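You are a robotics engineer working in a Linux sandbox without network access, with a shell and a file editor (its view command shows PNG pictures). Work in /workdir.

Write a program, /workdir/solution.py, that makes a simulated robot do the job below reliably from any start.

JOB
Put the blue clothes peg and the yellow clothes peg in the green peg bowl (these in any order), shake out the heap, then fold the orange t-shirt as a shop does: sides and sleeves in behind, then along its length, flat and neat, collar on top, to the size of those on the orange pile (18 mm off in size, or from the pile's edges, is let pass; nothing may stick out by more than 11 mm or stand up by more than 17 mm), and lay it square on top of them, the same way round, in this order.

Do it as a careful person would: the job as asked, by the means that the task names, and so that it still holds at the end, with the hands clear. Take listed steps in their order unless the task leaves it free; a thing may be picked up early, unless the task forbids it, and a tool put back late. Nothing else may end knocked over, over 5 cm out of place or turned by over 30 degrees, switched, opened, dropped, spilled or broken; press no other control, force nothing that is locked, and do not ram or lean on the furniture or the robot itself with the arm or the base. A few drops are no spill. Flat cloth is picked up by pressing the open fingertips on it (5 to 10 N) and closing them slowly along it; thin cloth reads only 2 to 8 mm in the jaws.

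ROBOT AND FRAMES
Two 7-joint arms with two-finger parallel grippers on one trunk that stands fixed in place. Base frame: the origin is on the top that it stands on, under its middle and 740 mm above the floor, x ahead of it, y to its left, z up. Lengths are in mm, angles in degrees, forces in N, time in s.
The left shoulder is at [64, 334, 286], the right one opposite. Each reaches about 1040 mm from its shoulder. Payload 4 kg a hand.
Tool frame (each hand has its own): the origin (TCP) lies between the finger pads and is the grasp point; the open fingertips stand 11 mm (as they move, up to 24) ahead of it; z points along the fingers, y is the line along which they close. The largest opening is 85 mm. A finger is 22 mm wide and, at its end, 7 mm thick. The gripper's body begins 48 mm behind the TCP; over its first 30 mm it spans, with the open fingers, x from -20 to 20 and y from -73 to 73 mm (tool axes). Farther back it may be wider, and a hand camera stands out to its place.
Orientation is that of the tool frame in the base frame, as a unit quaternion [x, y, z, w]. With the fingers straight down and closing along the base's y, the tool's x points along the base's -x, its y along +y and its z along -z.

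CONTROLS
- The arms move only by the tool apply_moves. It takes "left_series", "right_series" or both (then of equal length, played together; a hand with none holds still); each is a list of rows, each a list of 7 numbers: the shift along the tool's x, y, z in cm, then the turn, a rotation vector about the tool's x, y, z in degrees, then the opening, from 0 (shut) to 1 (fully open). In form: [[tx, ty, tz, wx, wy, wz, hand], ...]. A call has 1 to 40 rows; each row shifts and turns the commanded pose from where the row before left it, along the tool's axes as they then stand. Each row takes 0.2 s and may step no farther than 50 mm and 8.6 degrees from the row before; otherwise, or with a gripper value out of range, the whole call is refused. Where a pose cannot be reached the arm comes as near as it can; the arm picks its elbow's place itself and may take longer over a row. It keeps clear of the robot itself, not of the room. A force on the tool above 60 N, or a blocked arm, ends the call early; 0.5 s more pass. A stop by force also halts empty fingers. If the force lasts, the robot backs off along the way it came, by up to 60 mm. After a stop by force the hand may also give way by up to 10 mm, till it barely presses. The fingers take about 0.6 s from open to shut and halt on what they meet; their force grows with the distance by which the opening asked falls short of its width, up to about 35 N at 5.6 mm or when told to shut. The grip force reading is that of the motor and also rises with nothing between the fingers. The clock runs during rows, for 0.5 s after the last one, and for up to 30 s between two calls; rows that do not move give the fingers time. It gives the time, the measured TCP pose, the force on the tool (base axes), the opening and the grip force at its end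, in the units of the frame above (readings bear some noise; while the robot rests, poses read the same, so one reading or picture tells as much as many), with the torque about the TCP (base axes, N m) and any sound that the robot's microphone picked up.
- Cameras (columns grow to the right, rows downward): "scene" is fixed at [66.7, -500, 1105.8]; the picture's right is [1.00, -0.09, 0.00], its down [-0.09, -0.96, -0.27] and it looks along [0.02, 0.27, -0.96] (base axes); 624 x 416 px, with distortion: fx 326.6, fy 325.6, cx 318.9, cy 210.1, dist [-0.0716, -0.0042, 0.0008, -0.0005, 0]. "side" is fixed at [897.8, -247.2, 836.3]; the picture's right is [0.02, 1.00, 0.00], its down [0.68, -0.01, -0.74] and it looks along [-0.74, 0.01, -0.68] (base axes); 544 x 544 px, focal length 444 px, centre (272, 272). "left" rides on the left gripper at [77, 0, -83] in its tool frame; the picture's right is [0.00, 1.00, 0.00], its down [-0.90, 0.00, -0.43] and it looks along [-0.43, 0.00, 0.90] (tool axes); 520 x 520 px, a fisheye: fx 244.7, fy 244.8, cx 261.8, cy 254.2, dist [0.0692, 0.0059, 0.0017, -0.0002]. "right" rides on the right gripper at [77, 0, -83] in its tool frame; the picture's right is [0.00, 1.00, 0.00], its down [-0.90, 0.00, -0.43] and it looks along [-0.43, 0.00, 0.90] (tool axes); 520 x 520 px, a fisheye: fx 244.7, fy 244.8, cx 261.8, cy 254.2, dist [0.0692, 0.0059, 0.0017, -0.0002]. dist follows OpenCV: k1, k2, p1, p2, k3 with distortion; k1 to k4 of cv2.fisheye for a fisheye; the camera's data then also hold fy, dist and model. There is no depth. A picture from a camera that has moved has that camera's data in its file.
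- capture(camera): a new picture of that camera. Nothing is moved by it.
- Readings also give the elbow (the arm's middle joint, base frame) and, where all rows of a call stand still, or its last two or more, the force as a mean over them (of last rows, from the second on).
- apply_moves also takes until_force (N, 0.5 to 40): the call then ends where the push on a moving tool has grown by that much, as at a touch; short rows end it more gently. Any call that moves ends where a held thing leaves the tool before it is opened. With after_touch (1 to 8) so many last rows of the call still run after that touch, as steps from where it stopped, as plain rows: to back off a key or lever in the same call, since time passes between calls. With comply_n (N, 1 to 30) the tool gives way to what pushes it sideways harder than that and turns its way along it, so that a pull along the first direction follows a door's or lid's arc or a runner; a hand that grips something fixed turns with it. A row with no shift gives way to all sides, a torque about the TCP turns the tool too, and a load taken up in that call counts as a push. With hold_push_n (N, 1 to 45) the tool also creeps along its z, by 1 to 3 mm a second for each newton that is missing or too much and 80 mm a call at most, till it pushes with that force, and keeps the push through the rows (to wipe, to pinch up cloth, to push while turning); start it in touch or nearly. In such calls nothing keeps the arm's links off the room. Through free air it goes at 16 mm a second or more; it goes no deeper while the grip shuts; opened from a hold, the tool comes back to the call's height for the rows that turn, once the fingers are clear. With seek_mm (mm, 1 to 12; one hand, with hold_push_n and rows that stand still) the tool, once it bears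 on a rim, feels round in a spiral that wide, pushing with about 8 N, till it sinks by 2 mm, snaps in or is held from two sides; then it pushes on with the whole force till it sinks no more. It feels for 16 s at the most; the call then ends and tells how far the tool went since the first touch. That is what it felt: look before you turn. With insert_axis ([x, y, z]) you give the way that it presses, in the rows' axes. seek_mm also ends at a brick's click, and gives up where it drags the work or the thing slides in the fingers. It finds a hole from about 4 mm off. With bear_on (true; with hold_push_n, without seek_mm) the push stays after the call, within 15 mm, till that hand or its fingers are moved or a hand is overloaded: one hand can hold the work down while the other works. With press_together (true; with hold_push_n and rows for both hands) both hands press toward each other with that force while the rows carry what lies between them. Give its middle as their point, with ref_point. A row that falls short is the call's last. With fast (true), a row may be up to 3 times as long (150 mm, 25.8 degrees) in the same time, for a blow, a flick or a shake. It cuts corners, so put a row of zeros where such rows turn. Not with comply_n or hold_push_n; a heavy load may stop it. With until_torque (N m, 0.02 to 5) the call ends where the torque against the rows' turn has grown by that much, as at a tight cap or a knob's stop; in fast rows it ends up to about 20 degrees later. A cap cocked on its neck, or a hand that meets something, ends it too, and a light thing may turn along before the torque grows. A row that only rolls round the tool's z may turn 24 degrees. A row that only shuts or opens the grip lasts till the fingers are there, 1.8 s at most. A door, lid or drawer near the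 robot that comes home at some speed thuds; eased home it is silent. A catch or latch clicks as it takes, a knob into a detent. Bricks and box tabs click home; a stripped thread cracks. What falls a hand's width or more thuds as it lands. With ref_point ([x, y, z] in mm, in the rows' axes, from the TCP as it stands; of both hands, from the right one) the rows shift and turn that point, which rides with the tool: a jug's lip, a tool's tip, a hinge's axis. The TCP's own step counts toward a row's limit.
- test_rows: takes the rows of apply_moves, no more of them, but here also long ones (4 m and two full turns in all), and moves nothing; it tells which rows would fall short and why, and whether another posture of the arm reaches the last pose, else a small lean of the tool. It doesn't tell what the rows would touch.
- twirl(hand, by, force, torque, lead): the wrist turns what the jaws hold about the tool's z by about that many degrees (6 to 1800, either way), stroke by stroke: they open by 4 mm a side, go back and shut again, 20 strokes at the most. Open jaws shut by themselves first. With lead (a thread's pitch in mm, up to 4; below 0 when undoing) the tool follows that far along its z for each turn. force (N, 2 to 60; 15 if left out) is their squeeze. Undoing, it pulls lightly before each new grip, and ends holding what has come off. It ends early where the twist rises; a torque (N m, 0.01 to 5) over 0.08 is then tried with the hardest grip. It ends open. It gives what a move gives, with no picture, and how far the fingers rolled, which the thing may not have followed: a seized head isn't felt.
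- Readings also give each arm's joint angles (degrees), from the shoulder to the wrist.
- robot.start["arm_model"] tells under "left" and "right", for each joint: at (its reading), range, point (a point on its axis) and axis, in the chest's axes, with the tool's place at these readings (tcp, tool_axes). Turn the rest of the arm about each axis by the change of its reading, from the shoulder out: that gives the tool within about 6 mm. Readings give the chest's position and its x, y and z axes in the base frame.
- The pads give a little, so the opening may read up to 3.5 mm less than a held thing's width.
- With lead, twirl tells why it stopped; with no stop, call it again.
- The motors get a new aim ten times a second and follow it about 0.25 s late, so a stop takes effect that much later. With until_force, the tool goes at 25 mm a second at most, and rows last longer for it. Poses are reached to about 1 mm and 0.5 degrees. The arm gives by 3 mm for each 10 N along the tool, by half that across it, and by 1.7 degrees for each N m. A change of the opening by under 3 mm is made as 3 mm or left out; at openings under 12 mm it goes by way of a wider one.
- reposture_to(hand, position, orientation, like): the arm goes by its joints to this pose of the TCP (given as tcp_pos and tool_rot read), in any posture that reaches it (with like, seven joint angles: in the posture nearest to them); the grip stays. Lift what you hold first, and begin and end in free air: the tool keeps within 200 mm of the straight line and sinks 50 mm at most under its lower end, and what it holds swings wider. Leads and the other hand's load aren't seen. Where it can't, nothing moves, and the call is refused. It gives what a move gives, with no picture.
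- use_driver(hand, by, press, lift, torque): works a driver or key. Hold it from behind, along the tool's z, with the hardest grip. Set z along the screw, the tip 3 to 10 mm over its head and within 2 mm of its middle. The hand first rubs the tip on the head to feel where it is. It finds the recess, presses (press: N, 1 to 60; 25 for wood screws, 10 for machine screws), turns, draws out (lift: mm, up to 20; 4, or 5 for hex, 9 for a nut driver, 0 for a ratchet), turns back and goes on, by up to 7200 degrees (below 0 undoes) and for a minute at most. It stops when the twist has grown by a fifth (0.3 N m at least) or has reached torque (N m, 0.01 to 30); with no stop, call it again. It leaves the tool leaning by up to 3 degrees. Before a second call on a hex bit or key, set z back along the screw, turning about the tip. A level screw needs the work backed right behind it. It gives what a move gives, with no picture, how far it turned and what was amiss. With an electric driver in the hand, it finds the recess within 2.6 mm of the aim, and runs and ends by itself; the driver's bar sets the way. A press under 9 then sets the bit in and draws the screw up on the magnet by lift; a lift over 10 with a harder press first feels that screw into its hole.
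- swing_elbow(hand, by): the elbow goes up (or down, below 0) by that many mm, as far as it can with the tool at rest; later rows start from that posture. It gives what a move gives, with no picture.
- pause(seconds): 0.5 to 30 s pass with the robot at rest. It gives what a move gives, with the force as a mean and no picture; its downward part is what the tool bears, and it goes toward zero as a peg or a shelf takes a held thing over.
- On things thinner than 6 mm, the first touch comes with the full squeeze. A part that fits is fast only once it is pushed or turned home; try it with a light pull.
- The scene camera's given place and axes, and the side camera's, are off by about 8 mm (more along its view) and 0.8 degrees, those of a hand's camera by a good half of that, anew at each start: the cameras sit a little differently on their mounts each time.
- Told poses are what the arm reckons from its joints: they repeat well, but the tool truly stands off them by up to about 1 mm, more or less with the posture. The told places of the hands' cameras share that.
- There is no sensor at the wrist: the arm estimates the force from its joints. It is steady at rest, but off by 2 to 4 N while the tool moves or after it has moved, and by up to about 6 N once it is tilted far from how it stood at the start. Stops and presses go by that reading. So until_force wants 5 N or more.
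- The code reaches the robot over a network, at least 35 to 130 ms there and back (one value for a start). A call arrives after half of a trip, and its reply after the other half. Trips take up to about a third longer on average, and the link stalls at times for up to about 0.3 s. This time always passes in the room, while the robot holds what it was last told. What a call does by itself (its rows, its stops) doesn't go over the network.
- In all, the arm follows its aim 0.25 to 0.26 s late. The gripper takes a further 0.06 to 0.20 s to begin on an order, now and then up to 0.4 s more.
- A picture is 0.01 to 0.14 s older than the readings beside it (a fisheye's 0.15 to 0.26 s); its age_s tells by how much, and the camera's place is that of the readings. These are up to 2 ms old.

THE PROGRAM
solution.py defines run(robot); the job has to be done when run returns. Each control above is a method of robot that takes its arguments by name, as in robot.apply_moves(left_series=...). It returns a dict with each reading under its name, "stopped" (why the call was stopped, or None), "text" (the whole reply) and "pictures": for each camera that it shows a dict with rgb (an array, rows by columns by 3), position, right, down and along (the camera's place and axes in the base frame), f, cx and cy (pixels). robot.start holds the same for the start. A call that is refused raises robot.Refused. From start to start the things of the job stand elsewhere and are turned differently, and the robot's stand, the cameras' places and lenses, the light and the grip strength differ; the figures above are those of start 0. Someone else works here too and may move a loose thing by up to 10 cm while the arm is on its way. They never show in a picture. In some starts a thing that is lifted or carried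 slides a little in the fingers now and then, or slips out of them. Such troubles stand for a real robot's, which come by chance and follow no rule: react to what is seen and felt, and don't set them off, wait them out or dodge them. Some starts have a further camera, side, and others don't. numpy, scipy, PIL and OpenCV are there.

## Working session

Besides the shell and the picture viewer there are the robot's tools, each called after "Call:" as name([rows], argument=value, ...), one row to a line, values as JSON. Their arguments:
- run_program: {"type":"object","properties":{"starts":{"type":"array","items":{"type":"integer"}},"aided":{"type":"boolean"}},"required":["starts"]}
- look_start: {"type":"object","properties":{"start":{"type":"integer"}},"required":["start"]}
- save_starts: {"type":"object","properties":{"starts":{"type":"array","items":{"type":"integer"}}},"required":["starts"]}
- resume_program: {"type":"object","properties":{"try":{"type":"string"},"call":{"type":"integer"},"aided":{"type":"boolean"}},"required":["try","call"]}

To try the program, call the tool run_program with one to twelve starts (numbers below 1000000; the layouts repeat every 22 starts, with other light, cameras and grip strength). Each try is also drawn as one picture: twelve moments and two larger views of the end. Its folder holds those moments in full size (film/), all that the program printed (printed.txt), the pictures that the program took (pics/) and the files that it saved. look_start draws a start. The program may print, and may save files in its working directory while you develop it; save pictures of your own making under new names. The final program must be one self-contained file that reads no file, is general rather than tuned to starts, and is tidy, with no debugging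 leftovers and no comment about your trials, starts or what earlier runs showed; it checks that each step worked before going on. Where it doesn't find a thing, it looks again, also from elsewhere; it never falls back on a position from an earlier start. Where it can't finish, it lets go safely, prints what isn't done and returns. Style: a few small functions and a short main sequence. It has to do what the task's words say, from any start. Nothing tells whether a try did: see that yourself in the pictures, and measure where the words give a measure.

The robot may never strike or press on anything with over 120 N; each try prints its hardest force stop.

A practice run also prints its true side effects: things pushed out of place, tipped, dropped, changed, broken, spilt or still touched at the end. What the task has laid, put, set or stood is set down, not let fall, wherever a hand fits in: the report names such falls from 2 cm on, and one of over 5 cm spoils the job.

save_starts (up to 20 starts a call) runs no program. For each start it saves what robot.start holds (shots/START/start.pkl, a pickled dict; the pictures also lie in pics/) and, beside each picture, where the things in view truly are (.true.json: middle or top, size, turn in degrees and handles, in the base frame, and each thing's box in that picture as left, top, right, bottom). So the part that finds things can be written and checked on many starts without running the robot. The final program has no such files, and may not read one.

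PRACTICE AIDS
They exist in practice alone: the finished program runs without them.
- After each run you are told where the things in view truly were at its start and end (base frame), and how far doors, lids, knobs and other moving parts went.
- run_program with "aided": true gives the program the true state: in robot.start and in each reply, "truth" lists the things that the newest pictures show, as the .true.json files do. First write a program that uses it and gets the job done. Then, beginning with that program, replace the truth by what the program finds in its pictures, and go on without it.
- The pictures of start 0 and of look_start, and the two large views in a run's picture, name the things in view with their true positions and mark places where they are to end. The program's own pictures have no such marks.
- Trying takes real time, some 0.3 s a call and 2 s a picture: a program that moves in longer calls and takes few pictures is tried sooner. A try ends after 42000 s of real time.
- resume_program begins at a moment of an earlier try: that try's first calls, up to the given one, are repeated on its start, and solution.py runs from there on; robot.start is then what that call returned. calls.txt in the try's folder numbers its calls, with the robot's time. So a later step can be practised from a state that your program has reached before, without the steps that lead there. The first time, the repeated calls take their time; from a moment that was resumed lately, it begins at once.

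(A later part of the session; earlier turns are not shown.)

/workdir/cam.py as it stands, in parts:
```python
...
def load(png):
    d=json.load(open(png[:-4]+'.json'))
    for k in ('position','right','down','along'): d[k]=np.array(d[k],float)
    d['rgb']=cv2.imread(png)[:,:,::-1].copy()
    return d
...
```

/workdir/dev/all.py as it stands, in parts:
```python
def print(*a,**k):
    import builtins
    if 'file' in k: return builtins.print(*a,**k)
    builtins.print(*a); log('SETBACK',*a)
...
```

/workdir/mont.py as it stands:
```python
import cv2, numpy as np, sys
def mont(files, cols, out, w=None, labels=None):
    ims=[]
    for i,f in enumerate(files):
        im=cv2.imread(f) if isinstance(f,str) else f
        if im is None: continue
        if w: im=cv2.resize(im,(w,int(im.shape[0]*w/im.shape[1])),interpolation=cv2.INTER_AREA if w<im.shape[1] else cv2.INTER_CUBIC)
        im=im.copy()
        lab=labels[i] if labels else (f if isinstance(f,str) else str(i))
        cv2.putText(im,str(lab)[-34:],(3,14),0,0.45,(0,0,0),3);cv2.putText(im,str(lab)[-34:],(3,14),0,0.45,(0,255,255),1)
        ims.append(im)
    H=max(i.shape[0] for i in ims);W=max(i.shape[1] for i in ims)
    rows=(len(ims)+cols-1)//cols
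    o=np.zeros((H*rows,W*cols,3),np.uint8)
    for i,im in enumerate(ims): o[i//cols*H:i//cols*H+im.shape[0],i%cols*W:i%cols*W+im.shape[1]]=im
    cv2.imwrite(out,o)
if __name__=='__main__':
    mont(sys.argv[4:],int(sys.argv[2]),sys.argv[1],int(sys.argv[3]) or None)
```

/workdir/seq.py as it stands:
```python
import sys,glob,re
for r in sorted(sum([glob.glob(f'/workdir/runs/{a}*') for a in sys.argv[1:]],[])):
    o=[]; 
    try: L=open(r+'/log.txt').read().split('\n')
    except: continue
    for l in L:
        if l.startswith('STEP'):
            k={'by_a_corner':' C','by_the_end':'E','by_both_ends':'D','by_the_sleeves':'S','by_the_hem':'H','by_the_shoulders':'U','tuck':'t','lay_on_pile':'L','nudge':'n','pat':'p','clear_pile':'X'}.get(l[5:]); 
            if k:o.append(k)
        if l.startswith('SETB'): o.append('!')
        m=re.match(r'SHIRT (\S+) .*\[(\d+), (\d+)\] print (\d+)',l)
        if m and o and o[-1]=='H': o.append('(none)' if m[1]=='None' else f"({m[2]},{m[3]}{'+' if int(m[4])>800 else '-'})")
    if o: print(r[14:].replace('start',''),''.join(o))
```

```bash
cd /workdir && cat src/g_spread.py
```

```text
# ---------------------------------------------------------------- shaking out

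SHIRT = vec(472, 346)


class Bench(namedtuple("Bench", "free hem axis far")):
    """Where the shirt is worked: the free cells, the place and heading for its hem, and how far out it may be flung."""

    def point(self, short):
        return self.hem - short * toward(self.axis)


def extremity(mask, direction):
    """A place to pinch just inside the point that lies farthest this way."""
    cells = GRID[mask]
    return at(cells[np.linalg.norm(cells - cells[np.argmax(cells @ toward(direction)[:2])], axis=1) < 30].mean(0), 0)


def hem_heading(mask):
    """The heading toward the hem, if that shows as a straight edge with square corners."""
    cells, fills = GRID[mask], {}
    for direction in range(0, 360, 3):
        along, across = (cells @ turn(UP, direction)[:2, :2]).T
        end = across[along > along.max() - 110]
        if np.ptp(end) < 1.1 * SHIRT[1] and np.ptp(along) > 220:
            fills[direction] = len(end) * CELL ** 2 / 110 / max(np.ptp(end), SHIRT[1])
    if max(fills.values(), default=0) > 0.87:
        return max(fills, key=fills.get)


def outline(mask, axis, least=0):
    """The box along the straight sides of the shirt, from the hem to the collar; the outer side may hang out of sight."""
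    frame = Box(vec(0, 0, 0), axis, None)
    along, across = frame.local(GRID[mask]).T
    marks = along.min() + np.linspace(0.1, 0.53, 20) * np.ptp(along)
    sides = np.array([np.percentile(across[np.abs(along - mark) < 5], [0, 100]) for mark in marks])
    sides[:, 1] = np.maximum(sides[:, 1], sides[:, 0] + least)
    slope, offset = np.polyfit(marks, sides.mean(1), 1)
    frame = Box(frame.point(0, offset), axis + np.degrees(slope), None)
    along, across = frame.local(GRID[mask]).T
    hem, collar = np.percentile(along[np.abs(across) < 80], [0.1, 99.9])
    return Box(frame.point((hem + collar) / 2, 0), frame.axis, vec(collar - hem, np.median(np.diff(sides))))


def lies_flat(mask, shirt, free):
    """Whether the body shows in its full size, with both shoulders, as far as it lies on the table."""
    along, across = np.moveaxis(shirt.local(GRID), 2, 0)
    body = shirt.holds(GRID, -12) & (along + 0.45 * np.abs(across) < shirt.size[0] / 2 - 8) & (along < shirt.size[0] / 2 - 25)
    return (np.abs(shirt.size - SHIRT) < (30, 20)).all() and area(body & grown(free, -10) & ~mask) < 300


def laying(run, height):
    """Distances from the end, heights and leans of a back swing that lands the low end first, and of the draw after it."""
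    return [(run, height, 25), (run + 145, height, 38), (run + 145, height, 38), (run + 145, height - 75, 38),
            (run + 95, height - 175, 35), (45, 45, 5), (0, 12, 0)]


def lay_down(rig, ways):
    carry(rig, part(ways, 0, -5), 149)
    carry(rig, part(ways, -5, -3))
    rig.go(part(ways, -3))


def drawing_out(bench, yaw, run):
    """The way on which one hand lays the hanging shirt out along the table."""
    end, rot = bench.point(30), aim(yaw, -90)
    way = [touching(bench.point(30 + short), z, turn(toward(bench.axis + 90), 1.3 * lean) @ rot) for short, z, lean in laying(run, 630)]
    return way + [touching(end, 18, rot, 36, 3), touching(end, 65, rot, 50, 2), touching(end, 200, rot, 50)]


def trail(rig, bench, point, facing):
    """Lifts the shirt by one pinch, shakes it and draws it out."""
    bars = descent(Bar(point, point[2], facing, 0), 45) + [Bar(point, point[2] + 200, facing, 0)]
    hand, way = rig.one([[bar_end(bar, 1, half_turn) for bar in bars] + drawing_out(bench, yaw, run)
                         for yaw, run in ((0, 480), (-60, 480), (60, 480), (-60, 250)) for half_turn in (0, 180)])
    ways = pinch(rig, {hand: way})
    carry(rig, part(ways, 0, 2), 70)
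    shake(rig, [hand], 90 * UP, 2)
    lay_down(rig, part(ways, 2))


def fling(rig, grip, routes, widest):
    """Lifts the shirt by two pinches to the start of a route, draws it taut, shakes it and lays it behind the hands."""
    def whole(route):
        rise = [Bar(*[a + share * (b - a) for a, b in zip(grip, route[0])])._replace(height=height * route[0].height)
                for share, height in ((0, 0.25), (0.25, 0.6), (0.5, 0.8), (0.75, 0.95))]
        return descent(grip) + rise + route + letting_go(route[-1], 0)

    ways = pinch(rig, begin_bars(rig, [whole(route) for route in routes]))
    carry(rig, part(ways, 0, 5), 70)
    ways = widened(part(ways, 4), stretch(rig, widest) - grip.half - 8)
    rig.go(part(ways, 0, 1))
    shake(rig, HANDS, 70 * unit(routes[0][-1].middle - routes[0][0].middle) + 40 * UP, 2)
    lay_down(rig, part(ways, 1))


def by_a_corner(rig, bench, mask, variety=0):
    """Takes the corner that points to the nearer arm, or one so many degrees farther round."""
    middle = at(GRID[mask].mean(0), 0)
    foot = rig.chain["left" if middle[1] > 200 else "right"].foot
    handy = mask & grown(bench.free, -30) & near(foot, 760) & ~near(foot, 115) & ~near(vec(0, 0), 190)
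    if not handy.any():
        raise Setback("the shirt is out of reach")
    direction = heading(foot - middle) + variety
    trail(rig, bench, extremity(handy, direction), direction - 90)


def by_the_end(rig, bench, mask):
    trail(rig, bench, extremity(mask, bench.axis + 180), bench.axis - 90)


def fling_inward(rig, bench, first, second, drop):
    """Lays the shirt toward the robot, so that what hung lowest, this far below the hands, lies farthest out."""
    grip, run = bar_on(first, second, 0), min(bench.far - 170, 320)
    stages = (0, drop + 70, -17, 1), (0, drop, -17, 2), (run, max(18, drop - run - 10), 0, 1), (run, 18, 0, 1)
    routes = [[Bar(vec(bench.far - drawn, -330, 0), z, spin, grip.half, -lean if spin else lean, rows=rows) for drawn, z, lean, rows in stages]
              for spin in (0, 180 * np.sign(grip.facing))]
    fling(rig, grip, routes, 640)


def by_both_ends(rig, bench, mask):
    fling_inward(rig, bench, extremity(mask, bench.axis + 180), extremity(mask, bench.axis), 330)


def by_the_sleeves(rig, bench, mask):
    tip = extremity(mask, 0)
    other = max((extremity(mask, direction) for direction in (100, -100)), key=lambda p: np.linalg.norm(p - tip))
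    fling_inward(rig, bench, tip, other, 400)


def by_the_shoulders(rig, bench, mask):
    collar = hem_heading(mask) + 180
    fling_inward(rig, bench, extremity(mask, collar + 50), extremity(mask, collar - 50), 430)


def by_the_hem(rig, bench, mask, turn_over=False):
    """Swings the collar out behind the hands and draws the hem to its place."""
    hem = bench.axis + wrapped(hem_heading(mask) - bench.axis)
    along = GRID @ toward(hem)[:2]
    grip = bar_on(*[extremity(mask & (along > along[mask].max() - 110), hem + side) for side in (40, -40)], hem)
    routes = [[Bar(bench.point(short), z, bench.axis + spin, grip.half, -lean if spin else lean) for short, z, lean in laying(250, 515)]
              for spin in ((180, -180) if turn_over else (0, 180, -180))]
    fling(rig, grip, routes, 420)


def next_hold(bench, mask, flat, done):
    """How to take the shirt up next, given its shape and the holds so far (None after one that failed)."""
    recent = [hold for hold in done if hold][-5:]
    if hem_heading(mask) is not None:
        if recent[-1:] != [by_the_hem] or flat and done[-1] and recent.count(by_the_hem) < 4:
            return by_the_hem
        if recent.count(by_the_shoulders) < 2:
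            return by_the_shoulders
    if done[-1:] in ([by_a_corner], [by_the_end]):
        return by_both_ends if np.ptp(GRID[mask] @ toward(bench.axis)[:2]) > 495 or done[-2:] == [by_the_end] * 2 else by_the_end
    return by_the_sleeves if done[-1:] == [by_both_ends] else by_a_corner


def see_shirt(eyes, bench):
    views = eyes.look({"left": bench.point(150), "right": bench.point(520)}) + [eyes.snap("scene")]
    return eyes.find("shirt", lambda seen: find_shirt(seen, bench.free), views)


def retrieve(rig, bench):
    """After a setback, lays out on the table what still hangs from a hand."""
    bearers = [hand for hand in HANDS if rig.holds(hand) and rig.tip(hand)[2] > 60][-1:]
    open_hands(rig, [hand for hand in HANDS if hand not in bearers])
    if bearers:
        hand, way = rig.one([drawing_out(bench, yaw, run) for run in (480, 250) for yaw in (0, -90, 90, 180)], bearers)
        lay_down(rig, {hand: way})


def shake_out(rig, eyes, bench):
    """Works the shirt until it lies flat, print up, in its place; returns its outline."""
    done = []
    while True:
        mask, mark = see_shirt(eyes, bench)
        hem = hem_heading(mask)
        shirt = None if hem is None else outline(mask, hem - 180, SHIRT[1])
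        flat = shirt is not None and lies_flat(mask, shirt, bench.free)
        if flat and area(mark) > 800 and abs(hem - bench.axis) < 12 and abs(shirt.local(bench.point(220))[1]) < 40:
            return shirt
        if len(done) > 48:
            raise Setback("the shirt does not come to lie flat")
        hold = next_hold(bench, mask, flat, done)
        manner = {by_a_corner: [150 * done.count(hold)], by_the_hem: [flat and area(mark) <= 800]}.get(hold, [])
        done.append(hold)
        try:
            hold(rig, bench, mask, *manner)
        except Setback as setback:
            print("Taking the shirt anew:", setback)
            done.append(None)
            retrieve(rig, bench)
```

```bash
cd /workdir && cat src/h_fold.py src/i_main.py; cat mx.sh
```

```text
# ---------------------------------------------------------------- folding

ROLL = 13.0


def tuck(rig, shirt, offset, slack):
    """Lifts the shirt along a line so far from its middle, takes up its slack and lets the side beyond it fall in behind."""
    out = toward(shirt.axis + 90 * np.sign(offset))
    grip = bar_on(shirt.point(28 - shirt.size[0] / 2, offset), shirt.point(shirt.size[0] / 2 - 42, offset), heading(out))
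    held = grip._replace(half=grip.half + 4 + slack / 2)
    down = held._replace(middle=held.middle + 12 * out, height=7, rows=2)
    route = [held._replace(middle=held.middle - 165 * out, height=175), held._replace(height=25), down]
    ways = pinch(rig, begin_bars(rig, [descent(grip) + route + letting_go(down, 8 * out)]))
    carry(rig, part(ways, 0, 3), 40)
    rig.go(part(ways, 3))


def see_folded(eyes, bench, axis, width, slack):
    """The outline of the shirt, which should be about this wide and have nothing beyond its left side."""
    mask, mark = see_shirt(eyes, bench)
    shirt = outline(mask, axis)
    beyond = mask & (shirt.local(GRID)[..., 1] > shirt.size[1] / 2 + 9)
    if abs(shirt.size[1] - width) > slack or abs(shirt.size[0] - SHIRT[0] - 10) > 20 or area(beyond) > 150 or area(mark) < 800:
        raise Setback("a side has not folded in neatly")
    return shirt, mask, mark


def fold_sides(rig, eyes, bench, shirt, width):
    """Folds both sides and sleeves in behind; returns the outline of the strip."""
    slack = max(SHIRT[0] - shirt.size[0], 0)
    tuck(rig, shirt, (width - ROLL) / 2, slack)
    shirt = see_folded(eyes, bench, shirt.axis, (width + SHIRT[1]) / 2, 22)[0]
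    tuck(rig, shirt, shirt.size[1] / 2 - width + ROLL, slack / 2)
    strip, mask, mark = see_folded(eyes, bench, shirt.axis, width, 9)
    if area(mask & ~strip.holds(GRID, 9)) > 150 or abs(strip.local(GRID[mark].mean(0))[1]) > 12:
        raise Setback("the sides have not folded in evenly")
    return strip


def pinch_layers(rig, ways):
    """Pinches folded cloth; a hand that has caught only the upper layers tries once more."""
    rest = pinch(rig, ways)
    thin = {hand: way for hand, way in ways.items() if rig.opening(hand) < 5}
    if thin:
        rig.go({hand: [Step(opening=way[0].opening, rows=3)] for hand, way in thin.items()})
        pinch(rig, thin)
    return rest


def lay_on_pile(rig, strip, pile):
    """Lifts the strip across its middle, so that it hangs folded, tips it over the pile's edge and draws it on."""
    grip = Bar(strip.point(strip.size[0] / 2 - pile.size[0] - 11, 0), 0, strip.axis + 180, 54, 0, 14)
    facing = grip.facing + wrapped(pile.axis + 1 - grip.facing)
    held = grip._replace(half=55, splay=27)
    route = [grip._replace(height=90), held._replace(middle=grip.middle + vec(40, -20, 0), height=260),
             held._replace(middle=grip.middle + vec(90, -30, 0), height=290, facing=(grip.facing + facing) / 2),
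             held._replace(middle=grip.middle + vec(70, 0, 0), height=310, facing=facing, lean=20)]
    arc = (-150, 250), (-140, 200), (-65, 190), (10, 150), (55, 95), (74, 36)
    route += [held._replace(middle=pile.point(along, 2), height=pile.middle[2] + height, facing=facing, lean=30) for along, height in arc]
    route.append(Bar(pile.point(102, 2), pile.middle[2] + 22, facing, grip.half + 3, 25, 13))
    ways = pinch_layers(rig, begin_bars(rig, [descent(grip, 50) + route + letting_go(route[-1], 8 * toward(facing))]))
    carry(rig, part(ways, 0, 4))
    carry(rig, part(ways, 4, -3), 44)
    rig.go(part(ways, -3))


def pat(rig, point, floor):
    """Presses a bump down with both fingertips."""
    hand, way = rig.one([[touching(point, z, aim(yaw, -90), 24) for z in (200, point[2] + 8, floor, 200)] for yaw in (0, 90, -90)])
    rig.go({hand: way[:1]})
    rig.move({hand: way[1:2]}, pace=5, until_force=8)
    rig.go({hand: way[2:]})


def nudge(rig, pile, along, side):
    """Pushes cloth that overhangs a side of the pile back in, with the flanks of both fingertips."""
    places = [(pile.point(along, side * (pile.size[1] / 2 + out)), pile.middle[2] + z)
              for out, z in ((50, 160), (50, 30), (30, 11), (-5, 11), (25, 14), (50, 160))]
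    hand, way = rig.one([[touching(place, z, aim(pile.axis + quarter, -90), 45, 4) for place, z in places] for quarter in (90, -90)])
    rig.go({hand: way})


def see_stack(eyes, pile, model):
    """The outline of the laid shirt, its cells, and points on its surface; its print has to lie as the model did."""
    views = eyes.look_at(pile.middle)
    stack = find_pile(views, near(pile.middle, 250))
    if stack is None or stack.middle[2] < pile.middle[2] + 10 or abs(wrapped(stack.axis - pile.axis)) > 7:
        raise Setback("the shirt does not lie square on the pile")
    mark = print_on(views, stack)
    if area(mark) < 0.8 * area(model) or np.abs(GRID[mark].mean(0) - GRID[model].mean(0)).max() > 16:
        raise Setback("the front of the shirt lies askew or in a pleat")
    mask = blobs(cloth(views, pile.middle[2] + 14) & near(pile.middle, 250), 0)[0]
    surface = relief(views, stack._replace(middle=at(stack.middle, pile.middle[2]), size=stack.size - 30))
    return stack, GRID[grown(grown(mask, -3), 3)], surface


def neaten(rig, eyes, pile, model):
    """Nudges the laid shirt in where it overhangs, pats it flat where it stands up, and makes sure that it is neat."""
    nudges, pats = 3, 3
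    while True:
        stack, cells, surface = see_stack(eyes, pile, model)
        places = pile.local(cells)
        along, across = places[np.abs(places[:, 1]).argmax()]
        rise = np.ptp(np.percentile(surface[:, 2], [50, 99])) if len(surface) else 0
        if nudges and abs(across) > pile.size[1] / 2 + 11:
            nudge(rig, pile, np.clip(along, -65, 65), np.sign(across))
            nudges -= 1
        elif pats and rise > 10:
            pat(rig, surface[surface[:, 2].argmax()], pile.middle[2] + 8)
            pats -= 1
        else:
            break
    size = pile.size + vec(12, 5)
    off = np.abs([places.max(0) - size / 2, places.min(0) + size / 2, np.ptp(places, axis=0) - size])
    if off.max() > 18 or not stack.holds(cells, vec(17, 12)).all() or rise > 16:
        raise Setback("the shirt does not lie neatly on the pile")


def clear_pile(rig, eyes, bench, pile):
    """Takes the shirt off the pile, if it lies there."""
    points = relief(eyes.look_at(pile.middle), pile._replace(size=pile.size - 60))
    raised = points[points[:, 2] > pile.middle[2] + 16]
    if len(raised) > 60:
        corner = raised[np.argmax(raised @ toward(pile.axis - 120))]
        trail(rig, bench, at(corner, pile.middle[2] + 6), pile.axis)


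# ---------------------------------------------------------------- the job

def make_room(rig, eyes, pile, rims):
    """Finds a place to spread the shirt, beside the board or where that stood; returns it and the pile as it then stands."""
    foot = rig.chain["right"].foot
    far = min(GRID[eyes.top & (np.abs(GRID[..., 1] - foot[1]) < 5)][:, 0].max() - 60, 670)
    hem, axis = at(pile.point(20, -288), 0), pile.axis + 34
    if np.linalg.norm(hem - rig.chain["left"].foot) > 680:
        pile = slide_board(rig, eyes, pile, Box(np.maximum(pile.middle, (340, 312, 0)), 0, pile.size), rims)
        hem = vec(np.clip(far - 115, 257, 345), pile.middle[1] - 160, 0)
        axis = heading(hem - vec(max(hem[0], foot[0] + 235), foot[1], 0))
    return Bench(eyes.top & ~pile.holds(GRID, 15), hem, axis, far), pile


def stack_shirt(rig, eyes, bench, pile, attempts=4):
    """Shakes the shirt out, folds it and lays it on the pile; begins anew where the result is not neat."""
    for left in reversed(range(attempts)):
        shirt = shake_out(rig, eyes, bench)
        try:
            strip = fold_sides(rig, eyes, bench, shirt, pile.size[1] - 3)
            views = eyes.look_at(pile.middle)
            pile = eyes.find("pile", lambda seen: find_pile(seen, near(pile.middle, 300)), views)
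            lay_on_pile(rig, strip, pile)
            return neaten(rig, eyes, pile, print_on(views, pile))
        except Setback as setback:
            if not left:
                raise
            print("Folding anew:", setback)
            retrieve(rig, bench)
            clear_pile(rig, eyes, bench, pile)


def run(robot):
    rig = Rig(robot)
    undone = ["the pegs are not in the bowl", "the shirt is not folded neatly on the pile"]
    try:
        eyes = Eyes(rig)
        home = eyes.find("pile", lambda views: find_pile(views, eyes.top), eyes.latest)
        rims = board_rims(eyes, home)
        stow_pegs(rig, eyes)
        undone.pop(0)
        bench, pile = make_room(rig, eyes, home, rims)
        try:
            stack_shirt(rig, eyes, bench, pile)
            undone = ["the board is not back in its place"]
        finally:
            retrieve(rig, bench)
            slide_board(rig, eyes, pile, home, rims)
    except (Setback, robot.Refused) as trouble:
        open_hands(rig, HANDS)
        print(f"Not done: {' and '.join(undone)} ({trouble}).")
#!/bin/bash
# mx.sh eN [run whose calibration to embed]
cd /workdir; (cat src/*.py dev/spy.py dev/util.py; [ -n "$2" ] && echo "MOUNTS=$(cat runs/$2/mounts.json)" && echo "TABLE=$(cat runs/$2/table.json)" && echo "BENCH=$(cat runs/$2/bench.json)"; cat dev/$1.py) > solution.py; python3 -m py_compile solution.py; date
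```

```bash
cd /workdir && ls runs | tail -30; cat dev/all.py dev/spy.py dev/util.py; python3 seq.py 079_start58; python3 seq.py 079_start59; cat t30.py; cat vm.py
```

```text
066_start29
066_start30
066_start37
069_start20
070_start20
071_start20
072_start20
073_start20
074_start20
075_start20
076_start20
077_start20
078_start25
078_start26
078_start28
078_start31
078_start36
078_start37
079_start27
079_start32
079_start33
079_start34
079_start35
079_start38
079_start39
079_start41
079_start43
079_start44
079_start58
079_start59

def print(*a,**k):
    import builtins
    if 'file' in k: return builtins.print(*a,**k)
    builtins.print(*a); log('SETBACK',*a)
for _n in ('pat','clear_pile','push_board','take_peg','neaten','nudge'): named(_n)
_relief=relief
NEND=[0]
def relief(views,box):
    p=_relief(views,box); log('RELIEF',len(p),I(np.percentile(p[:,2],[1,10,50,90,99,100])) if len(p) else '', I(p[p[:,2].argmax()]) if len(p) else '')
    NEND[0]+=1
    try: metrics(); close_two(views,f'end{NEND[0]}')
    except Exception: log(traceback.format_exc())
    return p
_ss=see_stack
def see_stack(eyes,pile,model):
    s,c,p=_ss(eyes,pile,model); P=pile.local(c); size=pile.size+vec(12,5)
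    log('STACK off',I([P.max(0)-size/2,P.min(0)+size/2,np.ptp(P,axis=0)-size]),'out',I((np.abs(s.local(c))-s.size/2).max(0))); return s,c,p
_mr=make_room
def make_room(rig,eyes,pile,rims):
    keep(eyes); b,p=_mr(rig,eyes,pile,rims); log('BENCH',I(b.hem),b.axis,b.far,'pile',B(p)); json.dump([b.hem.tolist(),b.axis,b.far,p.middle.tolist(),p.axis,p.size.tolist(),pile.middle.tolist()],open('bench.json','w')); return b,p
_run=run
@guarded
def run(robot):
    spy=Spy(robot); SPY.append(spy); _run(spy); tell(spy)

def close_two(V,name):
    T=SPY[0].things; p=T['folded orange t-shirt']; b=Box(at(p['centre'],0),p['yaw']-90,vec(244,215)); t=T['orange t-shirt']
    a,c=np.meshgrid(np.arange(150,-150,-.8),np.arange(140,-140,-.8),indexing='ij'); P=b.point(a[...,None],c[...,None])+76*UP
    L,R=[cv2.remap(v.rgb,*v.pixels(P),cv2.INTER_CUBIC) for v in V[:2]]; R=R*L[100:250,165:185].mean((0,1))/R[100:250,165:185].mean((0,1))
    im=np.where((c>0)[...,None],L,R); im=np.ascontiguousarray((im+1.2*(im-cv2.GaussianBlur(im,(0,0),8))).clip(0,255).astype(np.uint8)[...,::-1])
    px=lambda a,c:(int((140-c)/.8),int((150-a)/.8))
    cv2.rectangle(im,px(122,107.5),px(-122,-107.5),(0,255,0),1)
    for q in t['corners']: cv2.circle(im,px(*b.local(vec(*q))),3,(255,0,0),-1)
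    for q,l in zip(t['own_corners']+[t['neck']],'hHSsN'): u,w=px(*b.local(vec(*q))); cv2.putText(im,l,(u-5,w+5),0,.5,(0,0,0),2)
    cv2.putText(im,f"top {t['top_z']}",(5,370),0,.55,(0,0,0),2); cv2.imwrite(name+'.png',im)


MODEL={'left': {'at': [46.03, 36.11, 3.66, 42.81, -2.17, 101.08, 136.5], 'range': [[-175.0, 175.0], [-126.0, 126.0], [-175.0, 175.0], [2.0, 145.0], [-175.0, 175.0], [-117.0, 117.0], [-175.0, 175.0]], 'point': [[60.0, 330.0, -128.3], [63.9, 333.7, 0.0], [154.5, 248.9, 170.0], [236.3, 155.0, 339.7], [380.3, 9.6, 379.7], [455.6, -62.0, 400.2], [455.6, -62.2, 232.7]], 'axis': [[0.0, 0.0, -1.0], [0.7197, 0.6943, 0.0], [0.4092, -0.4241, 0.8079], [0.6824, 0.7301, 0.0376], [0.7118, -0.6753, 0.193], [0.6882, 0.7255, 0.0004], [0.0009, -0.0003, -1.0]], 'slides': [False, False, False, False, False, False, False], 'tcp': [455.8, -62.2, 90.7], 'tool_axes': [[-1.0, -0.0002, -0.0009], [-0.0002, 1.0, -0.0003], [0.0009, -0.0003, -1.0]]}, 'right': {'at': [-4.93, 27.28, 40.69, 75.53, -17.42, 83.31, -135.69], 'range': [[-175.0, 175.0], [-126.0, 126.0], [-175.0, 175.0], [2.0, 145.0], [-175.0, 175.0], [-117.0, 117.0], [-175.0, 175.0]], 'point': [[60.0, -330.0, -128.3], [59.5, -335.4, 0.0], [155.0, -350.0, 187.0], [255.2, -353.8, 372.1], [407.3, -494.1, 346.4], [482.6, -567.6, 334.2], [482.8, -567.9, 166.8]], 'axis': [[0.0, 0.0, 1.0], [0.0859, 0.9963, 0.0], [-0.4566, 0.0394, -0.8888], [0.6425, 0.7057, -0.2988], [-0.71, 0.6948, 0.1144], [0.6993, 0.7148, -0.0014], [-0.0006, 0.0025, 1.0]], 'slides': [False, False, False, False, False, False, False], 'tcp': [482.9, -568.2, 24.7], 'tool_axes': [[-1.0, 0.0011, -0.0006], [0.0011, 1.0, -0.0025], [0.0006, -0.0025, -1.0]]}}
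import time, json, traceback
def log(*a):
    with open("log.txt","a") as f: print(*a,file=f)
def I(v): return np.round(np.asarray(v,float)).astype(int).tolist()
class Spy:
    def __init__(s,robot):
        s.r=robot; s.start=dict(robot.start); s.start.setdefault('arm_model',MODEL); s.Refused=robot.Refused; s.t0=time.time(); s.n=0; s.last=s.start; s.things={}; s.note(s.start)
    def note(s,r,quiet=False):
        for t in r.get('truth') or []:
            if t['name']=='folded orange t-shirt' and t['centre'][2]<30: continue
            s.things[t['name']]=t
            if t['name']=='orange t-shirt':
                line=f"      T {I(t['own_corners'])} neck {I(t['neck'])} open {t['lies_open']} top {t['top_z']} C{I(np.array(t['corners'])[:,:2])}".replace(', ',',')
                if line!=s.__dict__.get("line") and not quiet: log(line)
                s.line=line
    def __getattr__(s,name):
        def call(**kw):
            s.n+=1
            try: r=getattr(s.r,name)(**kw)
            except s.Refused as e: log(s.n,name,'REFUSED',e); raise
            if name=='test_rows': return r
            r={**{k:v for k,v in s.last.items() if k not in('truth','arm_model')},**r}; s.last=r
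            hs=[h for h in HANDS if h+'_series' in kw or kw.get('hand')==h]
            log(f"{s.n} [{r['clock']:.0f}|{time.time()-s.t0:.0f}] {name[:5]} {kw.get('camera','')}",(r['stopped'] or '')[:90],*[f"{h[0].upper()}{I(r[h+'_tcp_pos'])} o{r[h+'_opening']} F{I(r[h+'_contact_force'])} q{I(r[h+'_joint angles'])}".replace(', ',',') for h in hs])
            s.note(r,name=="capture")
            with open('texts.txt','a') as f: print(s.n,name,[l for l in r.get('text','').split('\n') if not l.startswith(('left_','right_','chest','clock'))],file=f)
            if name=='capture':
                with open('caps.jsonl','a') as f: print(json.dumps({'n':s.n,'camera':kw['camera'],**{k:v for k,v in r.items() if k not in('pictures','text')}},default=lambda o:np.asarray(o).tolist()),file=f)
            return r
        return call
_plan=Rig.plan
def plan_logged(self,hand,ways,*a,**k):
    t=time.process_time(); p=_plan(self,hand,ways,*a,**k)
    log('   plan',hand,'room %.2f'%p.room,'way',[i for i,w in enumerate(ways) if w is p.way],'of',len(ways),'cpu %.2f'%(time.process_time()-t)); return p
Rig.plan=plan_logged
SPY=[]
def begin(robot):
    spy=Spy(robot); rig=Rig(spy); SPY.append(spy)
    for h in HANDS:
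        if rig.opening(h)<16: rig.asked[h]=0.
    return rig,spy

def B(b): return None if b is None else f"{I(b.middle)} ax{b.axis:.1f} {I(b.size)}"
def logged(name,fmt=B):
    f=globals()[name]
    def g(*a,**k):
        r=f(*a,**k); log('   >',name,fmt(r)); return r
    globals()[name]=g
for _n in ('find_table','find_pile','find_bowl','find_peg'): logged(_n)
def tell(spy):
    for k,t in spy.things.items():
        if 'yaw' in t: log('   TRUE',k,I(t['centre']),t['yaw'],t['tilt'])
def guarded(f):
    def run(robot):
        try: f(robot)
        except Exception: log(traceback.format_exc())
    return run
def keep(eyes):
    json.dump({k:v.tolist() for k,v in eyes.mounts.items()},open('mounts.json','w'))
    json.dump([eyes.table.middle.tolist(),eyes.table.axis,eyes.table.size.tolist()],open('table.json','w'))
NSHOT=[0]
def shot(views,mask=None,pts=(),text='',lines=()):
    acc=0;w=0
    for v in views:
        c,s=v.top(4); k=s[...,None]*(1 if v.camera in HANDS else 1e-3); acc=acc+(np.exp(c)-4)*k; w=w+k
    im=np.ascontiguousarray(np.clip(acc/(w+1e-9),0,255).astype(np.uint8)[::-1,::-1,::-1])
    px=lambda p:(int(round(GRID.shape[1]-1-(p[1]-GRID[0,0,1])/CELL)),int(round(GRID.shape[0]-1-(p[0]-GRID[0,0,0])/CELL)))
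    if mask is not None: im[(mask&~ndimage.binary_erosion(mask))[::-1,::-1]]=(255,255,0)
    for P in lines: cv2.polylines(im,[np.array([px(p) for p in P])],True,(0,255,0),1,cv2.LINE_AA)
    for p in pts: cv2.circle(im,px(p),5,(255,0,0),2)
    t=SPY[0].things.get('orange t-shirt')
    if t:
        for p,l in zip(t['own_corners']+[t['neck']],'hHSsN'): u,v=px(p); cv2.putText(im,l,(u-5,v+5),0,.5,(0,0,0),2)
        text+=f" open {t['lies_open']} top {t['top_z']:.0f}"
    im=im[110:480,150:830].copy(); NSHOT[0]+=1
    cv2.putText(im,f"{SPY[0].n}: {text}",(3,362),0,.6,(0,0,0),4);cv2.putText(im,f"{SPY[0].n}: {text}",(3,362),0,.6,(255,255,255),1)
    cv2.imwrite(f'v{NSHOT[0]:02d}.png',im)
    if mask is not None: np.savez_compressed(f'm{NSHOT[0]:02d}.npz',mask=mask,truth=json.dumps(t),n=SPY[0].n,text=text)
def pegs(rig,eyes):
    for c,o in (('blue',-13),('yellow',13)):
        for k in range(4):
            try:
                if stow_peg(rig,eyes,c,o): break
            except Setback as e:
                log('SETBACK',e); eyes.latest=eyes.look_round()
def old_eyes(rig):
    e=Eyes.__new__(Eyes); e.rig=rig; e.mounts={k:np.array(v) for k,v in MOUNTS.items()}
    e.table=Box(np.array(TABLE[0]),TABLE[1],np.array(TABLE[2])); e.top=e.table.holds(GRID,10); keep(e); return e
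def corners(b): return [b.point(i*b.size[0]/2,j*b.size[1]/2) for i,j in((1,1),(1,-1),(-1,-1),(-1,1))]
def profile(rig,eyes,p,hand='right',az=90,dist=300,z=170):
    rig.one([[Step(at(at(p,0)-dist*toward(az),z),aim(az,-48,180),85)],[Step(at(at(p,0)-dist*toward(az),z-70),aim(az,-25,0),85)]][1:],[hand]); rig.wait(.5); eyes.snap(hand)
_fs=find_shirt
def find_shirt(V,free):
    r=_fs(V,free)
    if r is not None:
        m,w=r; h=hem_heading(m); s=outline(m,-90 if h is None else h-180)
        log('SHIRT',h,B(s),'print',area(w),I(s.local(GRID[w].mean(0))) if w.any() else ''); shot(V,m,[],f'{LAST[0]} hem {h} {I(s.size)}',[corners(s)])
    return r
LAST=['']
def named(name):
    f=globals()[name]
    def g(*a,**k):
        log('STEP',name); LAST[0]=name[-7:]; return f(*a,**k)
    globals()[name]=g
for _n in ('by_a_corner','by_the_end','by_both_ends','by_the_sleeves','by_the_hem','by_the_shoulders','tuck','lay_on_pile'): named(_n)
def side(rig):
    try: rig.robot.capture(camera='side')
    except Exception: pass
def close_shot(views,p,height,name,lines=()):
    g=np.stack(np.meshgrid(np.arange(170,-170,-.7)+p[0],np.arange(170,-170,-.7)+p[1],indexing='ij'),-1); ims=[]
    for v in views:
        if v.camera not in HANDS: continue
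        c,r=v.pixels(np.dstack([g,np.full(g.shape[:2],height)])); im=np.ascontiguousarray(cv2.remap(v.rgb,c,r,cv2.INTER_CUBIC).clip(0,255).astype(np.uint8)[...,::-1])
        px=lambda q:(int((170+p[1]-q[1])/.7),int((170+p[0]-q[0])/.7))
        for P in lines: cv2.polylines(im,[np.array([px(q) for q in P])],True,(0,255,0),1,cv2.LINE_AA)
        t=SPY[0].things.get('orange t-shirt')
        if t:
            for q in t['corners']: cv2.circle(im,px(q),3,(255,0,0),-1)
            for q,l in zip(t['own_corners']+[t['neck']],'hHSsN'): u,w=px(q); cv2.putText(im,l,(u-5,w+5),0,.5,(0,0,0),2)
            cv2.putText(im,f"top {t['top_z']}",(5,478),0,.6,(255,255,255),2)
        ims.append(im)
    cv2.imwrite(name+'.png',np.hstack(ims))
def true_pile(spy):
    t=spy.things.get('folded orange t-shirt')
    return [corners(Box(vec(*t['centre']),t['yaw']-90,vec(244,215)))] if t else []
def stepwise(rig,ways,cuts,pace):
    for a,b in zip(cuts,cuts[1:]):
        carry(rig,part(ways,a,b),pace); side(rig)
def resumed(robot):
    rig,spy=begin(robot); eyes=old_eyes(rig); b=BENCH
    pile=Box(vec(*b[3]),b[4],vec(*b[5]))
    return rig,spy,eyes,pile,Bench(eyes.top&~pile.holds(GRID,15),vec(*b[0]),b[1],b[2])
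def metrics(tag=''):
    T=SPY[0].things; t=T['orange t-shirt']; p=T['folded orange t-shirt']; b=Box(vec(*p['centre']),p['yaw']-90,None)
    c=b.local(np.array(t['corners'])); c=c[np.argsort(c[:,0])]; lo=c[:2][np.argsort(c[:2,1])]; hi=c[2:][np.argsort(c[2:,1])]
    log('METRIC',tag,'fold',I(hi),'w',I(np.ptp(hi[:,1])),'loose',I(lo),'w',I(np.ptp(lo[:,1])),'hem',I(b.local(np.array(t['own_corners'][:2]))),'neck',I(b.local(np.array(t['neck']))),'top',t['top_z'])
079_58  CEEDS CEEDS CEEDS CDS CEEDSH(473,317-)H(459,328+)ttL!X CEEDS CEEDSH(465,319-)H(453,313+)tt!X CEEDS CEEDS CEEDH(461,323-)H(461,329+)ttL!X CEEDS CDS CEEDSH(none) CEEDH(437,307+)U CEEDSH(466,318-)H(468,318+)t!
079_59  CEDS CEDS! CEED! CDS! CDS CEDS! CDH(458,344+)U!H(441,352+)U!H(439,354+) CEDS! CEDSH(409,343-)U!H(421,350+)U!!
exec(open('/workdir/off.py').read())
import sys
VERB[0]=float(os.environ.get('V',-99))
def setup(run):
    n=int(run.split('start')[1]); rig=mock(n%22); T=json.load(open(f'runs/{run}/table.json')); b=json.load(open(f'runs/{run}/bench.json'))
    e=Eyes.__new__(Eyes); e.rig=rig; globals()['find_table']=lambda v:Box(vec(*T[0]),T[1],vec(*T[2])); e.learn_table(0); e.snap=lambda c:None
    pile=Box(vec(*b[3]),b[4],vec(*b[5])); globals()['slide_board']=lambda *a:pile
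    bench,_=make_room(rig,e,pile._replace(middle=vec(*b[6])),0); return rig,e,bench,pile
_bv=Rig.begin
ROOMS=[]
def bv(self,plans):
    ROOMS.append(min(p.room for p in plans.values())); return _bv(self,plans)
Rig.begin=bv
_pair=Rig.pair
def pv(self,c):
    P=_pair(self,c)
    if os.environ.get("P") and len(c["left"][0])>3:
        h=min(P,key=lambda h:P[h].room); why(self,h,P[h],P[OTHER[h]].track)
    return P
Rig.pair=pv
K=dict(C=by_a_corner,E=by_the_end,D=by_both_ends,S=by_the_sleeves,H=by_the_hem,U=by_the_shoulders,T=lambda *a:by_the_hem(*a,True))
for a in sys.argv[1:]:
    run,_,s=a.partition(':'); rig,e,bench,pile=setup(run); print('==',run,end=' ')
    for item in s.split(','):
        mask=np.load(f'runs/{run}/m{int(item[1:]):02d}.npz')['mask']
        try:
            e.look({"left": bench.point(150), "right": bench.point(520)}); ROOMS.clear(); K[item[0]](rig,bench,mask); print(item,'%.2f'%min(ROOMS),end='; ')
        except Setback as x: print(item,'FAIL %.2f'%ROOMS[-1],end='; ')
    print()
import sys,glob,cv2,numpy as np
# vm.py out cols scale run[:a-b] ...
out,cols,sc=sys.argv[1],int(sys.argv[2]),float(sys.argv[3]); ims=[]
for a in sys.argv[4:]:
    r,_,s=a.partition(':'); F=sorted(glob.glob(f'/workdir/runs/{r}/v[0-9]*.png'))
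    if s: F=sum([F[int(p.split('-')[0])-1:int(p.split('-')[-1])] for p in s.split(',')],[])
    for f in F:
        im=cv2.imread(f); t=str(np.load(f.replace('/v','/m')[:-3]+'npz')['text']).split()
        im=cv2.resize(im[:345,110:650],None,fx=sc,fy=sc,interpolation=cv2.INTER_AREA)
        k=t.index('hem'); lab=f"{r[9:]}.{f[-6:-4]} {dict(_corner='C',the_end='E',th_ends='D',sleeves='S',the_hem='H',oulders='U').get(t[0],t[0][:4])} {t[k+1]}"
        cv2.putText(im,lab,(2,12),0,.45,(0,0,0),3); cv2.putText(im,lab,(2,12),0,.45,(255,255,255),1); ims.append(im)
ims+=[ims[0]*0]*(-len(ims)%cols)
cv2.imwrite(out,np.vstack([np.hstack(ims[i:i+cols]) for i in range(0,len(ims),cols)]))
```

Call:
look_start(start=58)

```text
clock: 0.0
left_tcp_pos: [459.9, -16.2, 368.3]
left_tool_rot: [-0.001, 1.0, 0.0, 0.001]
left_contact_force: [0.0, 0.0, 0.0]
left_torque: [0.0, 0.0, 0.0]
left_opening: 85.1
left_grip_force: 0.1
left_joint angles: [34.8, 31.5, -12.7, 53.2, 6.7, 95.8, 134.9]
left_elbow: [243.0, 210.0, 644.9]
right_tcp_pos: [377.3, -390.6, 320.3]
right_tool_rot: [0.001, 1.0, 0.0, -0.001]
right_contact_force: [0.0, 0.0, 0.0]
right_torque: [0.0, 0.0, 0.0]
right_opening: 85.1
right_grip_force: 0.1
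right_joint angles: [106.1, -43.7, 67.0, 103.0, 39.7, 95.8, 138.1]
right_elbow: [148.1, -603.0, 594.1]
chest position: [0.1, 0.0, 285.8]
chest axes: [[1.0, -0.0002, 0.0], [0.0002, 1.0, 0.0], [0.0, 0.0, 1.0]]
pictures: runs/080_start58/pics/000_scene.png, runs/080_start58/pics/000_right.png, runs/080_start58/pics/000_left.png, runs/080_start58/pics/000_side.png
```

Call:
look_start(start=59)

```text
clock: 0.0
left_tcp_pos: [438.4, 137.6, 345.0]
left_tool_rot: [0.0, 1.0, 0.0, 0.0]
left_contact_force: [0.0, 0.0, 0.0]
left_torque: [0.0, 0.0, 0.0]
left_opening: 85.0
left_grip_force: 0.1
left_joint angles: [-4.1, 21.0, -45.5, 80.1, 14.8, 85.0, 139.3]
left_elbow: [204.9, 347.0, 679.9]
right_tcp_pos: [422.8, -181.0, 326.3]
right_tool_rot: [0.001, 1.0, 0.0, 0.0]
right_contact_force: [0.0, 0.0, 0.0]
right_torque: [0.0, 0.0, 0.0]
right_opening: 85.0
right_grip_force: 0.0
right_joint angles: [-17.7, 19.0, -54.9, 88.5, 15.7, 80.6, 141.6]
right_elbow: [182.9, -378.0, 685.0]
chest position: [-0.2, -0.5, 285.9]
chest axes: [[1.0, -0.0006, 0.0], [0.0006, 1.0, 0.0], [0.0, 0.0, 1.0]]
pictures: runs/081_start59/pics/000_scene.png, runs/081_start59/pics/000_right.png, runs/081_start59/pics/000_left.png, runs/081_start59/pics/000_side.png
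```

```bash
cd /workdir && python3 mont.py /tmp/a.png 2 700 runs/080_start58/pics/000_scene.png runs/080_start58/pics/000_side.png runs/081_start59/pics/000_scene.png runs/081_start59/pics/000_side.png; python3 vm.py /tmp/b.png 7 .5 079_start59; cat runs/079_start59/bench.json runs/079_start59/table.json runs/079_start58/bench.json runs/079_start58/table.json; echo; grep -h BENCH runs/07[89]*/log.txt | cut -c1-100; for r in runs/07[89]*; do echo $r $(cat $r/table.json | python3 -c "import json,sys; t=json.load(sys.stdin); print([round(x) for x in t[0]],round(t[1]),[round(x) for x in t[2]])"); done
```

```text
[[534.5559063629216, -86.075051578641, 0.0], 80.374310530824, 670, [312.28459799107156, 98.15161716035003, 47.07631688778388], 46.37431053082401, [229.96167226802842, 206.40073207678012], [312.28459799107156, 98.15161716035003, 47.07631688778388]][[193.0291748046875, -53.70947265625, 0.0], 45.616058349609375, [814.684814453125, 1280.222900390625]][[257.0, 151.1615976548186, 0.0], 94.5274267243312, 354.0, [323.1643459142543, 311.1615976548186, 47.2279359372459], 0.0, [230.19738892782027, 206.15356399150798], [237.92759772903725, -125.23067932027148, 47.2279359372459]][[92.00006103515625, -180.0001220703125, 0.0], 0.0, [625.9998779296875, 1237.999755859375]]
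BENCH [345, 149, 0] 90.0 502.0 pile [347, 309, 46] ax0.0 [231, 208]
BENCH [345, 147, 0] 90.0 502.0 pile [340, 307, 49] ax0.0 [229, 206]
BENCH [345, 148, 0] 90.0 500.0 pile [365, 308, 51] ax0.0 [228, 204]
BENCH [345, 148, 0] 90.0 498.0 pile [348, 308, 48] ax0.0 [230, 206]
BENCH [257, 151, 0] 94.50148364975172 352.0 pile [322, 311, 48] ax0.0 [230, 206]
BENCH [533, -88, 0] 79.75517831212723 670 pile [313, 98, 42] ax45.8 [232, 209]
BENCH [337, 147, 0] 90.0 452.0 pile [335, 307, 49] ax0.0 [228, 207]
BENCH [345, 147, 0] 90.0 502.0 pile [358, 307, 47] ax0.0 [230, 208]
BENCH [337, 149, 0] 90.0 452.0 pile [334, 309, 48] ax0.0 [231, 207]
BENCH [345, 151, 0] 90.0 504.0 pile [369, 311, 49] ax0.0 [229, 205]
BENCH [345, 152, 0] 90.0 504.0 pile [365, 312, 49] ax0.0 [229, 205]
BENCH [337, 149, 0] 90.0 452.0 pile [332, 309, 49] ax0.0 [230, 206]
BENCH [345, 149, 0] 90.0 502.0 pile [378, 309, 49] ax0.0 [230, 206]
BENCH [345, 149, 0] 90.0 500.0 pile [339, 309, 46] ax0.0 [229, 207]
BENCH [345, 150, 0] 90.0 502.0 pile [341, 310, 47] ax0.0 [230, 206]
BENCH [337, 148, 0] 90.0 452.0 pile [332, 308, 52] ax0.0 [227, 204]
BENCH [257, 151, 0] 94.5274267243312 354.0 pile [323, 311, 47] ax0.0 [230, 206]
BENCH [535, -86, 0] 80.374310530824 670 pile [312, 98, 47] ax46.4 [230, 206]
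runs/078_start25 [166, -206, 0] 0 [774, 1290]
runs/078_start26 [166, -156, 0] 0 [774, 1190]
runs/078_start28 [165, -181, 0] 0 [772, 1240]
runs/078_start31 [164, -155, 0] 0 [770, 1188]
runs/078_start36 [91, -181, 0] 0 [624, 1240]
runs/078_start37 [215, -71, 0] 46 [813, 1221]
runs/079_start27 [141, -231, 0] 0 [724, 1340]
runs/079_start32 [166, -205, 0] 0 [774, 1288]
runs/079_start33 [141, -230, 0] 0 [724, 1338]
runs/079_start34 [167, -154, 0] 0 [776, 1186]
runs/079_start35 [167, -180, 0] 0 [776, 1238]
runs/079_start38 [141, -155, 0] 0 [724, 1188]
runs/079_start39 [166, -155, 0] 0 [774, 1188]
runs/079_start41 [165, -203, 0] 0 [772, 1284]
runs/079_start43 [166, -155, 0] 0 [774, 1188]
runs/079_start44 [141, -181, 0] 0 [724, 1240]
runs/079_start58 [92, -180, 0] 0 [626, 1238]
runs/079_start59 [193, -54, 0] 46 [815, 1280]
```

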